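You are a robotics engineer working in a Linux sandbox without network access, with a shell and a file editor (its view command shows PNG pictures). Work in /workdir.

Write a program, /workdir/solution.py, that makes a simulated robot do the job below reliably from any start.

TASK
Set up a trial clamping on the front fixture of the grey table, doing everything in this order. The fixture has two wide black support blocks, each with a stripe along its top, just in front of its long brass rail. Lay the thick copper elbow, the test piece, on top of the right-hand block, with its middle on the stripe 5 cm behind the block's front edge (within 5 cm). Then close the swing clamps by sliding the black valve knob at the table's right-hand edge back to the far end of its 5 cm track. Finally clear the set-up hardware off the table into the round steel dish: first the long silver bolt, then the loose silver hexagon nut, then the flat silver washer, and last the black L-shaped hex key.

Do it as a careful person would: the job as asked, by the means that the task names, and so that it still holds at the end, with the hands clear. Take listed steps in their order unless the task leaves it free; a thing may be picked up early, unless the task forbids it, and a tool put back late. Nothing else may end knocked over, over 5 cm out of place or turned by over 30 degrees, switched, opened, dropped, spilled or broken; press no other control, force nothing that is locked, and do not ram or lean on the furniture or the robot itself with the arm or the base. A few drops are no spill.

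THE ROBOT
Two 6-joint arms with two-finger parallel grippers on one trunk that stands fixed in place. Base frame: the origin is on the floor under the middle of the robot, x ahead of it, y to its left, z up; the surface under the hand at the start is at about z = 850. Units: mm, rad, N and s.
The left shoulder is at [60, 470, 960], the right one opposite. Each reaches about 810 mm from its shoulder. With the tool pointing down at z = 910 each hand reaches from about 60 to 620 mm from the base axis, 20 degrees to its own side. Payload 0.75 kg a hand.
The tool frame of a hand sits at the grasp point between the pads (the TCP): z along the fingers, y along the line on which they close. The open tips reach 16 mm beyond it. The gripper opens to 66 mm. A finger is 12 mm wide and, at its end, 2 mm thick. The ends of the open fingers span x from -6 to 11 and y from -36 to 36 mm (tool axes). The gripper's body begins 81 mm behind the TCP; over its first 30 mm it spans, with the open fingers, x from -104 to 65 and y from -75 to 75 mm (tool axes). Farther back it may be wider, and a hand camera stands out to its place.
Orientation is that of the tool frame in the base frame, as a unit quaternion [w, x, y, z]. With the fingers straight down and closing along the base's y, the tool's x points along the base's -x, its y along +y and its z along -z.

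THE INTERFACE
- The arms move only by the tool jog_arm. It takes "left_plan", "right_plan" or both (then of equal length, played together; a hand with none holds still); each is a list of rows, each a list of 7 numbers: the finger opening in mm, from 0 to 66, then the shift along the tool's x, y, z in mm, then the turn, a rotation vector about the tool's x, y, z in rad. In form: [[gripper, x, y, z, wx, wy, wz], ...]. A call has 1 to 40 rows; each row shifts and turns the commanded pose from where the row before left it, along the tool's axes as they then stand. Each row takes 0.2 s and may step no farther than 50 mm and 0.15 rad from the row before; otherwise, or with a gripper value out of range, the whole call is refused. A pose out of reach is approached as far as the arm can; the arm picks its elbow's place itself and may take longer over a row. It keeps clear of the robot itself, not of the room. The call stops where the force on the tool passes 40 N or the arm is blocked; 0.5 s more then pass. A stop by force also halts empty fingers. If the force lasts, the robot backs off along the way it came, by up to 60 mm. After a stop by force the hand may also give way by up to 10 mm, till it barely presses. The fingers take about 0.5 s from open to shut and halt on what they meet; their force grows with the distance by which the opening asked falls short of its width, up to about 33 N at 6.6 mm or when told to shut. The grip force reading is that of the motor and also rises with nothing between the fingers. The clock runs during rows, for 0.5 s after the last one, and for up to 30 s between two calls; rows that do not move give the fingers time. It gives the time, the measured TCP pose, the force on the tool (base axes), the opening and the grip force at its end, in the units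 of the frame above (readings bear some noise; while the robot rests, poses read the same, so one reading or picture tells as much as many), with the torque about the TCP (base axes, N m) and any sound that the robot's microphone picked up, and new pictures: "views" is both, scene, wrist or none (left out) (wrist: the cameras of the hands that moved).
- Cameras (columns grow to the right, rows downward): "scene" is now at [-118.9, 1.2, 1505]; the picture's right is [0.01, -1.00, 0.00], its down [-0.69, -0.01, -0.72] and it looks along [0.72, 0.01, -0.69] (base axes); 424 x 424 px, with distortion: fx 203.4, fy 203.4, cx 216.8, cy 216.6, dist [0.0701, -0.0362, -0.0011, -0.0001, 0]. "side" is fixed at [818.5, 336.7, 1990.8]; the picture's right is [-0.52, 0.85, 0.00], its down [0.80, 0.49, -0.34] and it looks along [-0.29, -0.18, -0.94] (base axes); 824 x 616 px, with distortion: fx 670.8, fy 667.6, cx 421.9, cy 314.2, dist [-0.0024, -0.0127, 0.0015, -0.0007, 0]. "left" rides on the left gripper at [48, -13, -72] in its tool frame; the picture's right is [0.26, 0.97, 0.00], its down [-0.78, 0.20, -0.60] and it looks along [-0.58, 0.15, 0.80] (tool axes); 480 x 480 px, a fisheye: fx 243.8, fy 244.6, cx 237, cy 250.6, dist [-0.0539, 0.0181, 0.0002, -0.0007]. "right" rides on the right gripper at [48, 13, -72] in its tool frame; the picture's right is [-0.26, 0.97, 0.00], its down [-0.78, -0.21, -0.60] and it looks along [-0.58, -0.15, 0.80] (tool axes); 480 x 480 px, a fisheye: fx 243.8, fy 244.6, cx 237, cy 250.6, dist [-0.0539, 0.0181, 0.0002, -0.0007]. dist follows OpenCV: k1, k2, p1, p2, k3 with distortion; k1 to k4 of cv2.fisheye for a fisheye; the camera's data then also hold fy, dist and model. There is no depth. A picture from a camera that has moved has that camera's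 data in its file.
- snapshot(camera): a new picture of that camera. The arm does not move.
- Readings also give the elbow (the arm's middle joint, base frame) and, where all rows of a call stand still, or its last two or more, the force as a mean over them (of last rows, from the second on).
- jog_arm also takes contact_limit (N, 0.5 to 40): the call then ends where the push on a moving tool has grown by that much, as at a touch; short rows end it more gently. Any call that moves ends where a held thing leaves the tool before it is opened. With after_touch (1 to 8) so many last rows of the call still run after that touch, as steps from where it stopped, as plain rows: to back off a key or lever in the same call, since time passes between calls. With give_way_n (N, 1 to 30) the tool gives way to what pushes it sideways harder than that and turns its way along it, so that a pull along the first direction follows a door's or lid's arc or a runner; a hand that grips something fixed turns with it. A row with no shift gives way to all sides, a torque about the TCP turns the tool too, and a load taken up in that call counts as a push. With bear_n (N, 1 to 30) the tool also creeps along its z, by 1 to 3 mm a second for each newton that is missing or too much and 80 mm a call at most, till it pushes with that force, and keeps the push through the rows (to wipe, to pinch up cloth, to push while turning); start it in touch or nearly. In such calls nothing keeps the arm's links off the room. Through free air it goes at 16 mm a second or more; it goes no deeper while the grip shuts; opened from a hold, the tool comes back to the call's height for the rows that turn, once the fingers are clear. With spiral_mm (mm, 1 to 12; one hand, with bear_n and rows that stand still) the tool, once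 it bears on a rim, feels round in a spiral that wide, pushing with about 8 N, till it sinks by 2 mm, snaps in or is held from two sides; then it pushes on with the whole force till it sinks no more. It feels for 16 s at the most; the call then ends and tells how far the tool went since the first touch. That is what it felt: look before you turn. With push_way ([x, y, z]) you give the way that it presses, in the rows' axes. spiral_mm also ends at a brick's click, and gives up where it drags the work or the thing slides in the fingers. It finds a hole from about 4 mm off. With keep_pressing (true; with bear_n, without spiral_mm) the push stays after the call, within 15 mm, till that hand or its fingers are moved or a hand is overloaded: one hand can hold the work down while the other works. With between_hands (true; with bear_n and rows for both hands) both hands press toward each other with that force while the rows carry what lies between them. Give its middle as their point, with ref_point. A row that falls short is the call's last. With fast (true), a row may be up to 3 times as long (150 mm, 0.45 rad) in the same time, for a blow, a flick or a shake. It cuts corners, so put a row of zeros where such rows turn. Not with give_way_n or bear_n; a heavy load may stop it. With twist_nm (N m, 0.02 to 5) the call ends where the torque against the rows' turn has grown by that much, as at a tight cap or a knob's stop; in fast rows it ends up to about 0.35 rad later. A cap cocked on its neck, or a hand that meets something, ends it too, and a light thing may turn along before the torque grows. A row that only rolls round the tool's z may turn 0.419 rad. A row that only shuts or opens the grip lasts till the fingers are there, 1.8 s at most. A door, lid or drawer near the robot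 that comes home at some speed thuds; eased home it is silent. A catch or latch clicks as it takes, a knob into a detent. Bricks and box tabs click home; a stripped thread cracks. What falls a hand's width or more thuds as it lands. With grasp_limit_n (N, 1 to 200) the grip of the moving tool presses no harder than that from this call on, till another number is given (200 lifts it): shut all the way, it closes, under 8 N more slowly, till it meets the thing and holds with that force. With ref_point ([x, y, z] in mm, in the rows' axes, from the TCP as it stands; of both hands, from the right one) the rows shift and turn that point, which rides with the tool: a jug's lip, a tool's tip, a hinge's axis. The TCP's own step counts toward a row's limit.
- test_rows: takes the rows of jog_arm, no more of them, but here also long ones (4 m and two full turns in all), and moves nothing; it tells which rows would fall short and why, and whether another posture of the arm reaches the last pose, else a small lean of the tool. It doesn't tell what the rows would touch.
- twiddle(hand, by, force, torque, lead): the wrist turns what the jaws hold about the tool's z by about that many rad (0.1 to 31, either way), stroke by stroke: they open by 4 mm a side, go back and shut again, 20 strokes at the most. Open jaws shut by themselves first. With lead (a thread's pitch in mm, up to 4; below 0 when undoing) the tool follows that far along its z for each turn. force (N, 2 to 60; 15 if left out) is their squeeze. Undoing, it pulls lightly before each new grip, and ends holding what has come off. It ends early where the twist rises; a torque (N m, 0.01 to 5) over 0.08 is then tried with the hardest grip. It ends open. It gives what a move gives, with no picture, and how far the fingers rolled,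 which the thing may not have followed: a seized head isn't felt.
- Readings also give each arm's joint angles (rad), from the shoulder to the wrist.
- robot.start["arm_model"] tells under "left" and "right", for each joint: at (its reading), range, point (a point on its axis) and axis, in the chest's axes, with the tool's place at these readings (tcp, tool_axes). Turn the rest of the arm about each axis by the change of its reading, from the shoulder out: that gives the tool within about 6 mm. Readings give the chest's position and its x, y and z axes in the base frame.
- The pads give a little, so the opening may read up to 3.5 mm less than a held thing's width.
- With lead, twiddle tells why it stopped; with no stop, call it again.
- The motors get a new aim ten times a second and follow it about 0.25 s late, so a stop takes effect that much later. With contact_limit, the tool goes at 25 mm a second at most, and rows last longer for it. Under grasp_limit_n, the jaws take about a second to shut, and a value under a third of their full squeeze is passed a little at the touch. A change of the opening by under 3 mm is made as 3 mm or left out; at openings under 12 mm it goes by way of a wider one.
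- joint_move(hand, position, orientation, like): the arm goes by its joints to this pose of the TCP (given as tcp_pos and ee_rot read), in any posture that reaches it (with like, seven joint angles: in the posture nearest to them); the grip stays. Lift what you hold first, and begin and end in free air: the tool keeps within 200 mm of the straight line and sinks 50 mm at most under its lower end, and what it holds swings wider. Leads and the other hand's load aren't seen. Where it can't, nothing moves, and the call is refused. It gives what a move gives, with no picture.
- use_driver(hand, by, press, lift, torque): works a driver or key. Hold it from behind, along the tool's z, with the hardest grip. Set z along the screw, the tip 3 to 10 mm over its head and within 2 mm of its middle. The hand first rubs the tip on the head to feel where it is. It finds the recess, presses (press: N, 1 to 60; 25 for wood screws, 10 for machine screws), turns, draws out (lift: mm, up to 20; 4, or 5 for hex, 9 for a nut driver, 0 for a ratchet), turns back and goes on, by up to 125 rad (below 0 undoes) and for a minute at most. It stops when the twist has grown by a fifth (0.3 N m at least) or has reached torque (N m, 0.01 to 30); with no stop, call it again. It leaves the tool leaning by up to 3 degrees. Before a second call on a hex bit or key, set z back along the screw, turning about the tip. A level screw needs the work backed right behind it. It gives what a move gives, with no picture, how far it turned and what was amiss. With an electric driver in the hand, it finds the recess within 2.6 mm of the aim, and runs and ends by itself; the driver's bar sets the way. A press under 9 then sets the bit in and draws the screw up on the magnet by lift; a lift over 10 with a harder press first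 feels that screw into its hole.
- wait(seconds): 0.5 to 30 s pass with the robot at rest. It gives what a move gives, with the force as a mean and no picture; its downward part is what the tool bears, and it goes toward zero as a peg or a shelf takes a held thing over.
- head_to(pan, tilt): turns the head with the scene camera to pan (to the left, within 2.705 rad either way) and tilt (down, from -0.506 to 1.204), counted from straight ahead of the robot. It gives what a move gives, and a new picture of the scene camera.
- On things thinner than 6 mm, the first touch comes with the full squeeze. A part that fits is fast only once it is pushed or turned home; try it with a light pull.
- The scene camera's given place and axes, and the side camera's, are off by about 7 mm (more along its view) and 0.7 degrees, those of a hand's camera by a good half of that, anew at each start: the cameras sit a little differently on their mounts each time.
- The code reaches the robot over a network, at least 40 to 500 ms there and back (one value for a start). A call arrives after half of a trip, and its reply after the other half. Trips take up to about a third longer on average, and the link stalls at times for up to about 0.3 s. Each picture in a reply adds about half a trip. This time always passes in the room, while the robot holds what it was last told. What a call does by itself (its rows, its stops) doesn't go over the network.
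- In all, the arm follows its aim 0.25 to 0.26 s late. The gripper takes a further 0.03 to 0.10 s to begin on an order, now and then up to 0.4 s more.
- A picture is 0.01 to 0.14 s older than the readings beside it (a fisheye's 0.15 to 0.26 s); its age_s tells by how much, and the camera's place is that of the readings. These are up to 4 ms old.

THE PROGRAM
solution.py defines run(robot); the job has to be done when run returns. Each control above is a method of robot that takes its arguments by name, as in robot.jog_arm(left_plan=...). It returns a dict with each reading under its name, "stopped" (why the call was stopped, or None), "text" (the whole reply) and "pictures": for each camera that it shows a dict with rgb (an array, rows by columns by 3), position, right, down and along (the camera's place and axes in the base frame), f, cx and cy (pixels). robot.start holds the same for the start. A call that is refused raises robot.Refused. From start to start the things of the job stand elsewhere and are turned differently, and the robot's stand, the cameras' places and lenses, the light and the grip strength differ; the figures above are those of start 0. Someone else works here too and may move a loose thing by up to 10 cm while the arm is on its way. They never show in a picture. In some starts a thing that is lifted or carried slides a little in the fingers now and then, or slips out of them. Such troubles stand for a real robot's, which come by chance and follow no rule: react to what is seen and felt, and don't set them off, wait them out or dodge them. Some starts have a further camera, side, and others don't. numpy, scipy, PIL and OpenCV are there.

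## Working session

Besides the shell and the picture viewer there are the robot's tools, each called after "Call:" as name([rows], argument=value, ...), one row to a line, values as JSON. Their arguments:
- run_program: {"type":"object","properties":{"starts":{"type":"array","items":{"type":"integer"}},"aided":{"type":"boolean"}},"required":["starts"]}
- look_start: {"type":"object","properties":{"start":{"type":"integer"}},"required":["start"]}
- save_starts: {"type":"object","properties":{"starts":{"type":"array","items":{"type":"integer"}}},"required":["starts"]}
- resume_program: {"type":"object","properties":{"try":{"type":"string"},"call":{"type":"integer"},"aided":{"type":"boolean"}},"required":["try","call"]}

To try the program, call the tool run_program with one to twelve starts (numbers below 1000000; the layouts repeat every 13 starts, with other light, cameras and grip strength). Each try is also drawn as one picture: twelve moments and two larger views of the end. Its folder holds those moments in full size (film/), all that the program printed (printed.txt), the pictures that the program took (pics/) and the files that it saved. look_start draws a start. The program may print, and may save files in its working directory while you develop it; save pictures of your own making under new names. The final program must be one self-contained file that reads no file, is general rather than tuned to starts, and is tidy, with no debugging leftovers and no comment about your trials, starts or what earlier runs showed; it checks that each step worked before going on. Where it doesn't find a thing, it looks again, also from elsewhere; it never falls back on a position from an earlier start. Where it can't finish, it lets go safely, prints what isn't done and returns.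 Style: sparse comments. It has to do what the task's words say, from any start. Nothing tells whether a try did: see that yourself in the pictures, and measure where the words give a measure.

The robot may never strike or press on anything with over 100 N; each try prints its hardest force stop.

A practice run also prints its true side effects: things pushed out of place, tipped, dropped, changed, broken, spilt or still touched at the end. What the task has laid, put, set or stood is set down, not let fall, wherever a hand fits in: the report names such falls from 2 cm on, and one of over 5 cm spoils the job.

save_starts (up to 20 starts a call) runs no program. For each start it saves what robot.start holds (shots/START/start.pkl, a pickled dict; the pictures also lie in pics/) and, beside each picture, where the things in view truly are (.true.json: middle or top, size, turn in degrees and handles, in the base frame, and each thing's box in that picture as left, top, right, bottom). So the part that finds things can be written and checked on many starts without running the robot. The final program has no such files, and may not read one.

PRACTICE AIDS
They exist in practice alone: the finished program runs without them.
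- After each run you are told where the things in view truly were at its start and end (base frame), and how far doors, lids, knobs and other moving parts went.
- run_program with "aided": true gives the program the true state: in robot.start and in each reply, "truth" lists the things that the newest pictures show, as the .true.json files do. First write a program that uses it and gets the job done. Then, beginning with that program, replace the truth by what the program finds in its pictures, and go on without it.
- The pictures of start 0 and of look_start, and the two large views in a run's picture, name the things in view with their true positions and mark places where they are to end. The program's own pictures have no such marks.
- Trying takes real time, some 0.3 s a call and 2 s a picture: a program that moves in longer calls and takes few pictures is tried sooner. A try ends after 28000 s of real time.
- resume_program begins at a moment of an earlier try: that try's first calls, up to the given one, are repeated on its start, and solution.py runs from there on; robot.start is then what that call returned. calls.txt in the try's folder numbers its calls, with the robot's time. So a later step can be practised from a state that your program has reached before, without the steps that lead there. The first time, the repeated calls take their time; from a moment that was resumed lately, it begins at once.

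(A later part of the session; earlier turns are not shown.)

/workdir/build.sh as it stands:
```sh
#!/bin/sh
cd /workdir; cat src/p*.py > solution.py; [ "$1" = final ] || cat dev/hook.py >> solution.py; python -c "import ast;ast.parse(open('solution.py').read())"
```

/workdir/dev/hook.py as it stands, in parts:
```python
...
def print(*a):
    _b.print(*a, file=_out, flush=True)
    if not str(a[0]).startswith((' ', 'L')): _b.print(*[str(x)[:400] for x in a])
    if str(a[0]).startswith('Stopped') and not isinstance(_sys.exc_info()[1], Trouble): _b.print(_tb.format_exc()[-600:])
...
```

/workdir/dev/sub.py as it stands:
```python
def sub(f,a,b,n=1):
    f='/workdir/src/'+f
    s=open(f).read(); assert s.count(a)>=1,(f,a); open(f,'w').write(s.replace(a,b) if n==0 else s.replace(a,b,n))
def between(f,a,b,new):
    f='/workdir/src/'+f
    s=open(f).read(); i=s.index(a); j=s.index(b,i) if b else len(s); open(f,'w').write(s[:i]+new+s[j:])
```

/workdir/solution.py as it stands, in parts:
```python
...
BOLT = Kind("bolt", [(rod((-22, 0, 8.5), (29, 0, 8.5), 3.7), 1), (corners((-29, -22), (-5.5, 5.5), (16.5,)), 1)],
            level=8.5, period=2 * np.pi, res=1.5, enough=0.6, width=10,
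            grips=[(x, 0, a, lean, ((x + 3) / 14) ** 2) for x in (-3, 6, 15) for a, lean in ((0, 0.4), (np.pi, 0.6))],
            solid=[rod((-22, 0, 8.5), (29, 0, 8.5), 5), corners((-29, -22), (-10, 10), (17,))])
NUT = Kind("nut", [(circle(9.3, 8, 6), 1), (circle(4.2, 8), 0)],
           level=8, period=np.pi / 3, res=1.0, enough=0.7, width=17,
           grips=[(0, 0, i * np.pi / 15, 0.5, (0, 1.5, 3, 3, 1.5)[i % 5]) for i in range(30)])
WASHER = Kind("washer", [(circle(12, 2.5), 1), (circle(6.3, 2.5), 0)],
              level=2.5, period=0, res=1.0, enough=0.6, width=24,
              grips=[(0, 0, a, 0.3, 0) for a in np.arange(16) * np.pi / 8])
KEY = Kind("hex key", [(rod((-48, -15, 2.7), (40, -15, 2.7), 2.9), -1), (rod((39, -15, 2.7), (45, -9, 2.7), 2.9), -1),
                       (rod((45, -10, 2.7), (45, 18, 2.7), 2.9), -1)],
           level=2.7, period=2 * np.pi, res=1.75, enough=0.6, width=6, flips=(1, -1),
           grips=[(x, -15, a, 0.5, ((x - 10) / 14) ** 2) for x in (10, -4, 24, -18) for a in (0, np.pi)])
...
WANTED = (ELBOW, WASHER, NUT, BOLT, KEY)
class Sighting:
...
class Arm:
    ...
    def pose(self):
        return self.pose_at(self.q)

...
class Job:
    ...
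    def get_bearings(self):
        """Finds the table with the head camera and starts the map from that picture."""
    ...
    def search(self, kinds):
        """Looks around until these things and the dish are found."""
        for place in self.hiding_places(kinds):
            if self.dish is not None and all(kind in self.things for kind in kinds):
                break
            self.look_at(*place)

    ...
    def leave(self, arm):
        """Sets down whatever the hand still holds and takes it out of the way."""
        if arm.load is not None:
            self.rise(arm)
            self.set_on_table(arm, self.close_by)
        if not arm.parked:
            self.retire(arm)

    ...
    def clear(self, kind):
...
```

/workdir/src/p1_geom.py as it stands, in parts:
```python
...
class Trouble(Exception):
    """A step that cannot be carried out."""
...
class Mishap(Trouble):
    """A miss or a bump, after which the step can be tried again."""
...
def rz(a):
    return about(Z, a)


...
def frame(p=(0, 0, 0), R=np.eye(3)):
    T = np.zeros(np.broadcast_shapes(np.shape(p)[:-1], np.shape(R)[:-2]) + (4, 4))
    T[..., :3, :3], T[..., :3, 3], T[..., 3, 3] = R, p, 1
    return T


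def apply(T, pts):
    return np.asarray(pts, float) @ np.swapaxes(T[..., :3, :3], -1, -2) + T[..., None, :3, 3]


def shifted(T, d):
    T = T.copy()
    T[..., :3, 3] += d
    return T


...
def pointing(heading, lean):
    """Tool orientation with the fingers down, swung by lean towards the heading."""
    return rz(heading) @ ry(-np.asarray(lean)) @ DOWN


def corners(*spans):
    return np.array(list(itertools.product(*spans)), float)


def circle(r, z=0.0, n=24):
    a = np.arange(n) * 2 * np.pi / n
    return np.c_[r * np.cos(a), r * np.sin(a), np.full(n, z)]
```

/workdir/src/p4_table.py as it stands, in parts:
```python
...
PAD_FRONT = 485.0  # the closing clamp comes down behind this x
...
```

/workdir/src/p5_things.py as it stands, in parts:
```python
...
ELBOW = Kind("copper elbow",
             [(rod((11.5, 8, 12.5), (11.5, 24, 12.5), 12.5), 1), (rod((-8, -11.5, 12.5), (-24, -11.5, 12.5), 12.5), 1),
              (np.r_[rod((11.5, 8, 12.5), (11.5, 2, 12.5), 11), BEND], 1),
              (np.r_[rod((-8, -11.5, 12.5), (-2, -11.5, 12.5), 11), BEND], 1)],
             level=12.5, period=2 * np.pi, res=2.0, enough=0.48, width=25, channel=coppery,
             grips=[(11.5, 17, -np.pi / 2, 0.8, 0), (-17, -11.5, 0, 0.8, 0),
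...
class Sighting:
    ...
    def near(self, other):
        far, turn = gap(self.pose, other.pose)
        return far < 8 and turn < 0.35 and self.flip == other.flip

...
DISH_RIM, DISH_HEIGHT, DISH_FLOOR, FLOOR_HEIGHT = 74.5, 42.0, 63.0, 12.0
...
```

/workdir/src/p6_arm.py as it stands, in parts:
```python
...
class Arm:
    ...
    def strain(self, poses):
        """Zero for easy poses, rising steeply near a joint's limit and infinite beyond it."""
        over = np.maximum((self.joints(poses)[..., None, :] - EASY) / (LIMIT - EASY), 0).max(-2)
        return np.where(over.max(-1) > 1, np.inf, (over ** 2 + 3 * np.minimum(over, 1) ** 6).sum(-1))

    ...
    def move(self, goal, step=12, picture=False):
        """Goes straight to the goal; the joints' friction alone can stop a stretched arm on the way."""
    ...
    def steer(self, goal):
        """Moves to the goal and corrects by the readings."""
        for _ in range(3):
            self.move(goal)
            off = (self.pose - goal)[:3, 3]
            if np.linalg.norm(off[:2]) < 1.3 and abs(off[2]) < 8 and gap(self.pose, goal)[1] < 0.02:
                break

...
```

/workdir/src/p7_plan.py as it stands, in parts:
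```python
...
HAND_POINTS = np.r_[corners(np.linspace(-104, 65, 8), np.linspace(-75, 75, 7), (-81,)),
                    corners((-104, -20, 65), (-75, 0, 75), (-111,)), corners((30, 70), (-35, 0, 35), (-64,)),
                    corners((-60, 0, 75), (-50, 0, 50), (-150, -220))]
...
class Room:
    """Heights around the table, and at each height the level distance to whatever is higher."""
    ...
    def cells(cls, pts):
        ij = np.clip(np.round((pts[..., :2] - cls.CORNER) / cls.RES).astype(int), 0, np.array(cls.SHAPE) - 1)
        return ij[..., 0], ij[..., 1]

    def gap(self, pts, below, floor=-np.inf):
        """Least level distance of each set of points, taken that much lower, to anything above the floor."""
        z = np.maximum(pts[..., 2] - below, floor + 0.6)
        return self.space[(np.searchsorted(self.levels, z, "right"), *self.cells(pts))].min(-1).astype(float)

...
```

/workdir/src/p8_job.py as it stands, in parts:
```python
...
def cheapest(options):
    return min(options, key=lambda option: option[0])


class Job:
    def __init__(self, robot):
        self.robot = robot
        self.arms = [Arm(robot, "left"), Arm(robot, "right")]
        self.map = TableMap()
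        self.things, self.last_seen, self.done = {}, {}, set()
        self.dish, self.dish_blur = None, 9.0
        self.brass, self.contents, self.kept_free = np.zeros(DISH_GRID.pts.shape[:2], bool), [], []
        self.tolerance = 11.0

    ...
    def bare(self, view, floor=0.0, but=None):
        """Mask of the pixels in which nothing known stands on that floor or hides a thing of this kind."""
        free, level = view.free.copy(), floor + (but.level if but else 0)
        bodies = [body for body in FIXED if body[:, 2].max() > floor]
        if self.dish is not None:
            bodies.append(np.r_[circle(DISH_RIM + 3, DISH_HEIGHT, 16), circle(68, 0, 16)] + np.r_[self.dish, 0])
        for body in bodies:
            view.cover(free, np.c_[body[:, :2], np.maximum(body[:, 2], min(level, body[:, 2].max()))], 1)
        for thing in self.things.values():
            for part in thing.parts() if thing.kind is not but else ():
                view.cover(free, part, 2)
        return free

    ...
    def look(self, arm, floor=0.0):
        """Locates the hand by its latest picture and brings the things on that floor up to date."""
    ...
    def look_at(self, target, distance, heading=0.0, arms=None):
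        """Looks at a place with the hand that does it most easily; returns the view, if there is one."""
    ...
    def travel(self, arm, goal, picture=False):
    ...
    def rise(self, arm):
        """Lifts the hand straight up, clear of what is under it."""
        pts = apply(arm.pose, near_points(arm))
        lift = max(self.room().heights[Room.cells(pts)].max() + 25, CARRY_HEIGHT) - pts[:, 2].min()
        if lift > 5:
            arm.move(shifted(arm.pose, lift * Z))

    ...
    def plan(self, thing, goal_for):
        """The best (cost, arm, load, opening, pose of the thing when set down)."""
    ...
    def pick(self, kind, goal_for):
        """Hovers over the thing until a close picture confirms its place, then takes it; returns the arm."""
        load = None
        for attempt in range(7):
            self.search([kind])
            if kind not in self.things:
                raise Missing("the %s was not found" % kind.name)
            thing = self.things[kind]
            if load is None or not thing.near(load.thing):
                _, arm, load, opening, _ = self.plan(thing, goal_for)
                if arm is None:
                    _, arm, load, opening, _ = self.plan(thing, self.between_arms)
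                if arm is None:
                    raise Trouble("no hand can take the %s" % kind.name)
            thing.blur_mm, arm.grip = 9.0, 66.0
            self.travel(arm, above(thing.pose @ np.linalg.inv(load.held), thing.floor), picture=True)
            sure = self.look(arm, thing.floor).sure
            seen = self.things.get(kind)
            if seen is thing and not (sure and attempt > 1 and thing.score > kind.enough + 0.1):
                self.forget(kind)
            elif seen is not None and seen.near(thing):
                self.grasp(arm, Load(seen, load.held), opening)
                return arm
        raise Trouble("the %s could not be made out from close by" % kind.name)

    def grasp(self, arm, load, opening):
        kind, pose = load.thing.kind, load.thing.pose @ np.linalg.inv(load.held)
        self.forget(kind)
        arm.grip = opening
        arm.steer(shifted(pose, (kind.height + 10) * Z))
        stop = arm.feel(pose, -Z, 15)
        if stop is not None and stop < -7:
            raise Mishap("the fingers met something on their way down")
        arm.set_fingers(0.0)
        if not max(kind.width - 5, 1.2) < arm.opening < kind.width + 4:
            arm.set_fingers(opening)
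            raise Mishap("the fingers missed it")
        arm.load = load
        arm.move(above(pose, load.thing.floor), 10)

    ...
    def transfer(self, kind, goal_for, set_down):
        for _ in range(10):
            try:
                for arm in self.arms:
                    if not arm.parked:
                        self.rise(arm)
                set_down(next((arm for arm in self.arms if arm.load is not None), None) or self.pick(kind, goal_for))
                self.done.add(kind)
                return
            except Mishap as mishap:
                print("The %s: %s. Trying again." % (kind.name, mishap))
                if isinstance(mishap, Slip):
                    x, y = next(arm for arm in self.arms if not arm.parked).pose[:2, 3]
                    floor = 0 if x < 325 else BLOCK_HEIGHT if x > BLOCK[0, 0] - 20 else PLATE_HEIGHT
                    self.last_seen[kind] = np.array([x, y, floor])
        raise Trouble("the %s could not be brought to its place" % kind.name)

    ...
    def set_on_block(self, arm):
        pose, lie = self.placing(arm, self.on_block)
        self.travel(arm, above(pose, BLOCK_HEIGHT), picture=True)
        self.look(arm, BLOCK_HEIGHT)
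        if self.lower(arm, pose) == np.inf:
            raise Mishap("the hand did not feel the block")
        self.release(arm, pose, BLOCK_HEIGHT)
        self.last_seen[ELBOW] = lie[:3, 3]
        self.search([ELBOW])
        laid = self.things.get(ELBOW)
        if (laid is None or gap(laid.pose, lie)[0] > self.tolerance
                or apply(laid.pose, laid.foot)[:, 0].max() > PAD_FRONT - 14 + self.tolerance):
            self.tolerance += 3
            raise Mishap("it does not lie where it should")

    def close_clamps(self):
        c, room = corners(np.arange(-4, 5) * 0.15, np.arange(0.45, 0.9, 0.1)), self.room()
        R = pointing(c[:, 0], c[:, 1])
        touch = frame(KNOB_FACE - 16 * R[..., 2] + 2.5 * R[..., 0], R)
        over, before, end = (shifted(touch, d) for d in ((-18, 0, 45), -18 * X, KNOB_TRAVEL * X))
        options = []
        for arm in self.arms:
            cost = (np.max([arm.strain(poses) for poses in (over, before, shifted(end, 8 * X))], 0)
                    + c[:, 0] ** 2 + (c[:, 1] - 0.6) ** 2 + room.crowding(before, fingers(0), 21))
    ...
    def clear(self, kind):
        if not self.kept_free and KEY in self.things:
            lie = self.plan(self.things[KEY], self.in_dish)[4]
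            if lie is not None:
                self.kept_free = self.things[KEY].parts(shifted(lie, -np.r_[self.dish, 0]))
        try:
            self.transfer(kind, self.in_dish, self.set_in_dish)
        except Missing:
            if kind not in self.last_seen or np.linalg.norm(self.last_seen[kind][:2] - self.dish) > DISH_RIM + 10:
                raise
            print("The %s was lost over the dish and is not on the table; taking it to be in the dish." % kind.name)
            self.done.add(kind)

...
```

```bash
cd /workdir && python - <<'E'
exec(open('/workdir/dev/sub.py').read())
sub('p8_job.py','''            bodies.append(np.r_[circle(DISH_RIM + 3, DISH_HEIGHT, 16), circle(68, 0, 16)] + np.r_[self.dish, 0])''',
'''            rim, foot = (DISH_RIM + 1, 58) if but else (DISH_RIM + 3, 68)
            bodies.append(np.r_[circle(rim, DISH_HEIGHT, 20), circle(foot, 0, 20)] + np.r_[self.dish, 0])''')
sub('p8_job.py','''        self.things, self.last_seen, self.done = {}, {}, set()
        self.dish, self.dish_blur = None, 9.0
''','''        self.things, self.last_seen, self.fell_at, self.done = {}, {}, {}, set()
        self.dish, self.dish_blur, self.dish_slid = None, 9.0, 0.0
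''')
between('p8_job.py','''            if load is None or not thing.near(load.thing):''','''            thing.blur_mm, arm.grip''','''            if load is None or not thing.near(load.thing):
                _, arm, load, opening, _ = self.plan(thing, goal_for)
                if arm is None:
                    _, arm, load, opening, _ = self.plan(thing, self.between_arms)
                if self.clearance(thing) < (25 if arm is None else -2) and self.slide_dish(thing):
                    load = None
                    continue
                if arm is None:
                    raise Trouble("no hand can take the %s" % kind.name)
''')
sub('p8_job.py','''    def grasp(self, arm, load, opening):''','''    def clearance(self, thing):
        """Level distance of a thing from the rim of the dish."""
        if self.dish is None:
            return np.inf
        return np.linalg.norm(apply(thing.pose, thing.foot)[:, :2] - self.dish, axis=1).min() - DISH_RIM

    def slide_dish(self, thing):
        """Slides the dish a little away from a thing that has come to lie under its rim, if that can be done."""
        far = min(28.0, 40 - self.dish_slid)
        room, middle, options = self.room(), np.r_[self.dish, DISH_HEIGHT - 9], []
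        c = corners(np.arange(12) * np.pi / 6, np.arange(6) * 0.1)
        R = pointing(c[:, 0], c[:, 1])
        for arm, turn in itertools.product(self.arms, (0, 0.4, -0.4, 0.8, -0.8)):
            way = rz(np.arctan2(*(self.dish - thing.xy)[::-1]) + turn) @ X
            rim = circle(DISH_RIM + 4, n=72) + far * way
            rim = rim[np.linalg.norm(rim, axis=1) > DISH_RIM + 6] + middle
            if far > 8 and room.heights[Room.cells(rim)].max() < 4 and (middle + far * way)[:2].min() > 35:
                start, end = (frame(middle + r * way - 16 * R[..., 2], R) for r in (45, DISH_RIM - 9 + far))
                cost = np.max([arm.strain(poses) for poses in (start, shifted(start, 25 * Z), end)], 0)
                cost += c[:, 1] ** 2 + turn ** 2 + np.where(room.gap(apply(end, HAND_POINTS), 5) < 10, np.inf, 0)
                options.append((cost.min(), arm, start[cost.argmin()], end[cost.argmin()], way))
        cost, arm, start, end, way = cheapest(options + [(np.inf,) * 5])
        if cost == np.inf:
            return False
        arm.grip = 0.0
        self.travel(arm, shifted(start, 25 * Z), picture=True)
        self.look(arm)
        arm.steer(start)
        self.dish, self.dish_blur, self.dish_slid = self.dish + far * way[:2], 9.0, self.dish_slid + far
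        arm.move(end, 4)
        arm.move(shifted(end, -12 * way), 6)
        self.rise(arm)
        self.look_at((*thing.xy, 0), 220, np.arctan2(way[1], way[0]))
        return True

    def grasp(self, arm, load, opening):''')
sub('p8_job.py','''                    self.last_seen[kind] = np.array([x, y, floor])''','''                    self.last_seen[kind] = self.fell_at[kind] = np.array([x, y, floor])''')
sub('p8_job.py','''            if kind not in self.last_seen or np.linalg.norm(self.last_seen[kind][:2] - self.dish) > DISH_RIM + 10:
                raise
            print("The %s was lost over the dish and is not on the table; taking it to be in the dish." % kind.name)''','''            if kind not in self.fell_at or np.linalg.norm(self.fell_at[kind][:2] - self.dish) > DISH_RIM + 20:
                raise
            print("The %s slipped over the dish and is not on the table; taking it to be in the dish." % kind.name)''')
between('p8_job.py','        laid = self.things.get(ELBOW)','    def close_clamps','''        laid = self.things.get(ELBOW)
        if laid is None or gap(laid.pose, lie)[0] > 30:
            raise Mishap("it does not lie where it should")
        rear = apply(laid.pose, laid.foot)[:, 0].max()
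        askew = max(gap(laid.pose, lie)[0], rear - PAD_FRONT + 14) > self.tolerance
        if askew and self.plan(laid, self.on_block)[1] is not None:
            self.tolerance += 3
            raise Mishap("it lies a little off")

''')
E
./build.sh; python -c "import solution"
```

```text
(no output)
```

```bash
cd /workdir && cat > dev/t_dish.py <<'E'

def _run(robot):
    job = Job(robot); job.get_bearings(); job.search(WANTED)
    kind = min((WASHER, NUT, BOLT, KEY), key=lambda k: job.clearance(job.things[k]))
    th = job.things.pop(kind)
    for _ in range(3):
        c = job.clearance(th) + 13
        print(' to go', kind.name, c, job.dish)
        if c < 9: break
        job.dish_slid = 40 - min(c, 28)
        p = apply(th.pose, th.foot)[:, :2]; p = p[np.linalg.norm(p - job.dish, axis=1).argmin()]
        job.things.pop(kind, None)
        print(' slid', job.slide_dish(Sighting(kind, 2 * job.dish - p, 0, 1)))
        job.look_at((*job.dish, 0), 240)
    job.dish_slid = 0; job.things.pop(kind, None); job.last_seen[kind] = th.pose[:3, 3]
    print('Test: dish at', job.dish + [296.9, -304.6], 'clearance', job.clearance(th))
    job.clear(kind)
    print('Test: slid', job.dish_slid)
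    for arm in job.arms: job.leave(arm)
E
./build.sh; cat dev/t_dish.py >> solution.py
```

```text
(no output)
```

Call:
run_program(starts=[8,10,1], aided=true)

```text
start 8: the program ran to its end; ended at 214 s after 64 calls; force stops 0; side effects: none; picture: runs/014_start8/film.png
truly, at the start (base frame, mm): copper elbow middle [358.0, 395.0, 862.0], turned 103.0 degrees; front fixture top [745.0, 355.0, 940.0], turned -90.0 degrees; clamp slide valve middle [599.0, -248.0, 884.0], slid to 0.0 (shut 0.0, open 50.0); bolt middle [441.0, -105.0, 859.0], turned -155.0 degrees; screw dish middle [394.0, 135.0, 871.0], turned 0.0 degrees; nut middle [472.0, -182.0, 854.0], turned -152.0 degrees; washer middle [424.0, 227.0, 851.0], turned -12.0 degrees; hex key middle [399.0, 298.0, 852.0], turned 121.0 degrees; screw middle [378.0, 135.0, 867.0], turned 8.0 degrees; screw middle [379.0, 117.0, 867.0], turned 0.0 degrees; screw middle [378.0, 153.0, 867.0], turned 16.0 degrees; screw middle [414.0, 135.0, 867.0], turned 12.0 degrees; screw middle [415.0, 117.0, 867.0], turned 4.0 degrees; screw middle [414.0, 153.0, 867.0], turned 20.0 degrees
truly, at the end (base frame, mm): copper elbow middle [358.0, 395.0, 862.0], turned 103.0 degrees; front fixture top [745.0, 355.0, 940.0], turned -90.0 degrees; clamp slide valve middle [599.0, -248.0, 884.0], slid to 0.0 (shut 0.0, open 50.0); bolt middle [441.0, -105.0, 859.0], turned -155.0 degrees; screw dish middle [394.0, 140.0, 871.0], turned 10.0 degrees; nut middle [472.0, -182.0, 854.0], turned -152.0 degrees; washer middle [392.0, 172.0, 865.0], turned 24.0 degrees; hex key middle [399.0, 298.0, 852.0], turned 121.0 degrees; marker pen middle [423.0, 704.0, 859.0], turned -90.0 degrees
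truly, parts that move: clamp slide valve slides from 0 (shut) to 50 (open) mm: 0 at the start, 0 to 0 on the way, 0 at the end; front inner swing clamp turns from -3 (shut) to 78 (open) degrees: 78 at the start, 78 to 78 on the way, 78 at the end
Test: dish at [400.8 151.9] clearance -7.223444324991533
Test: slid 28.0

start 10: the program ran to its end; ended at 184 s after 62 calls; force stops 0; side effects: none; picture: runs/014_start10/film.png
truly, at the start (base frame, mm): copper elbow middle [404.0, -145.0, 862.0], turned -73.0 degrees; front fixture top [745.0, -45.0, 940.0], turned -90.0 degrees; clamp slide valve middle [599.0, -648.0, 884.0], slid to 0.0 (shut 0.0, open 50.0); bolt middle [355.0, -652.0, 859.0], turned -162.0 degrees; screw dish middle [390.0, -427.0, 871.0], turned -90.0 degrees; nut middle [422.0, -526.0, 854.0], turned 89.0 degrees; washer middle [548.0, -290.0, 851.0], turned 163.0 degrees; hex key middle [455.0, -258.0, 852.0], turned -84.0 degrees; screw middle [372.0, -448.0, 867.0], turned -86.0 degrees; screw middle [390.0, -447.0, 867.0], turned -78.0 degrees; screw middle [372.0, -412.0, 867.0], turned -90.0 degrees; screw middle [408.0, -447.0, 867.0], turned -70.0 degrees; screw middle [390.0, -411.0, 867.0], turned -82.0 degrees; screw middle [408.0, -411.0, 867.0], turned -74.0 degrees; marker pen middle [423.0, 235.0, 859.0], turned -90.0 degrees
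truly, at the end (base frame, mm): copper elbow middle [404.0, -145.0, 862.0], turned -73.0 degrees; front fixture top [745.0, -45.0, 940.0], turned -90.0 degrees; clamp slide valve middle [599.0, -648.0, 884.0], slid to 0.0 (shut 0.0, open 50.0); bolt middle [355.0, -652.0, 859.0], turned -162.0 degrees; screw dish middle [403.0, -431.0, 871.0], turned -93.0 degrees; nut middle [447.0, -430.0, 868.0], turned 1.0 degrees; washer middle [548.0, -290.0, 851.0], turned 163.0 degrees; hex key middle [455.0, -258.0, 852.0], turned -84.0 degrees; screw middle [384.0, -450.0, 867.0], turned -89.0 degrees; screw middle [402.0, -450.0, 867.0], turned -81.0 degrees; screw middle [420.0, -450.0, 867.0], turned -73.0 degrees; screw middle [387.0, -417.0, 867.0], turned -94.0 degrees; screw middle [405.0, -417.0, 867.0], turned -86.0 degrees; screw middle [423.0, -417.0, 867.0], turned -77.0 degrees
truly, parts that move: clamp slide valve slides from 0 (shut) to 50 (open) mm: 0 at the start, 0 to 0 on the way, 0 at the end
Test: dish at [404.8 -56.2] clearance -10.128558933422426
Test: slid 28.0

start 1: the program ran to its end; ended at 215 s after 66 calls; force stops 0; side effects: screw dish was pushed out of place; picture: runs/014_start1/film.png
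truly, at the start (base frame, mm): copper elbow middle [520.0, 299.0, 862.0], turned 154.0 degrees; front fixture top [745.0, 405.0, 940.0], turned -90.0 degrees; clamp slide valve middle [599.0, -198.0, 884.0], slid to 0.0 (shut 0.0, open 50.0); bolt middle [364.0, -125.0, 859.0], turned 78.0 degrees; screw dish middle [477.0, -43.0, 871.0], turned 3.0 degrees; nut middle [539.0, -191.0, 854.0], turned -133.0 degrees; washer middle [481.0, 129.0, 851.0], turned -71.0 degrees; hex key middle [527.0, 109.0, 852.0], turned 79.0 degrees; screw middle [463.0, -62.0, 867.0], turned 3.0 degrees; screw middle [461.0, -44.0, 867.0], turned 11.0 degrees; screw middle [460.0, -26.0, 867.0], turned 19.0 degrees; screw middle [499.0, -60.0, 867.0], turned 7.0 degrees; screw middle [497.0, -42.0, 867.0], turned 15.0 degrees; screw middle [496.0, -24.0, 867.0], turned 23.0 degrees
truly, at the end (base frame, mm): copper elbow middle [520.0, 299.0, 862.0], turned 154.0 degrees; front fixture top [745.0, 405.0, 940.0], turned -90.0 degrees; clamp slide valve middle [599.0, -198.0, 884.0], slid to 0.0 (shut 0.0, open 50.0); bolt middle [428.0, -104.0, 873.0], turned -2.0 degrees; screw dish middle [434.0, -70.0, 871.0], turned -4.0 degrees; nut middle [539.0, -191.0, 854.0], turned -133.0 degrees; washer middle [481.0, 129.0, 851.0], turned -71.0 degrees; hex key middle [527.0, 109.0, 852.0], turned 79.0 degrees
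truly, parts that move: clamp slide valve slides from 0 (shut) to 50 (open) mm: 0 at the start, 0 to 0 on the way, 0 at the end; front inner swing clamp turns from -3 (shut) to 78 (open) degrees: 78 at the start, 78 to 78 on the way, 78 at the end
Test: dish at [ 432.  -118.9] clearance -6.176839962943191
Test: slid 0
```

```bash
cd /workdir && ./build.sh && wc -l solution.py src/*.py
```

```text
  1624 solution.py
   106 src/p1_geom.py
    96 src/p2_view.py
   118 src/p3_map.py
   128 src/p4_table.py
   205 src/p5_things.py
   230 src/p6_arm.py
   158 src/p7_plan.py
   520 src/p8_job.py
  3185 total
```

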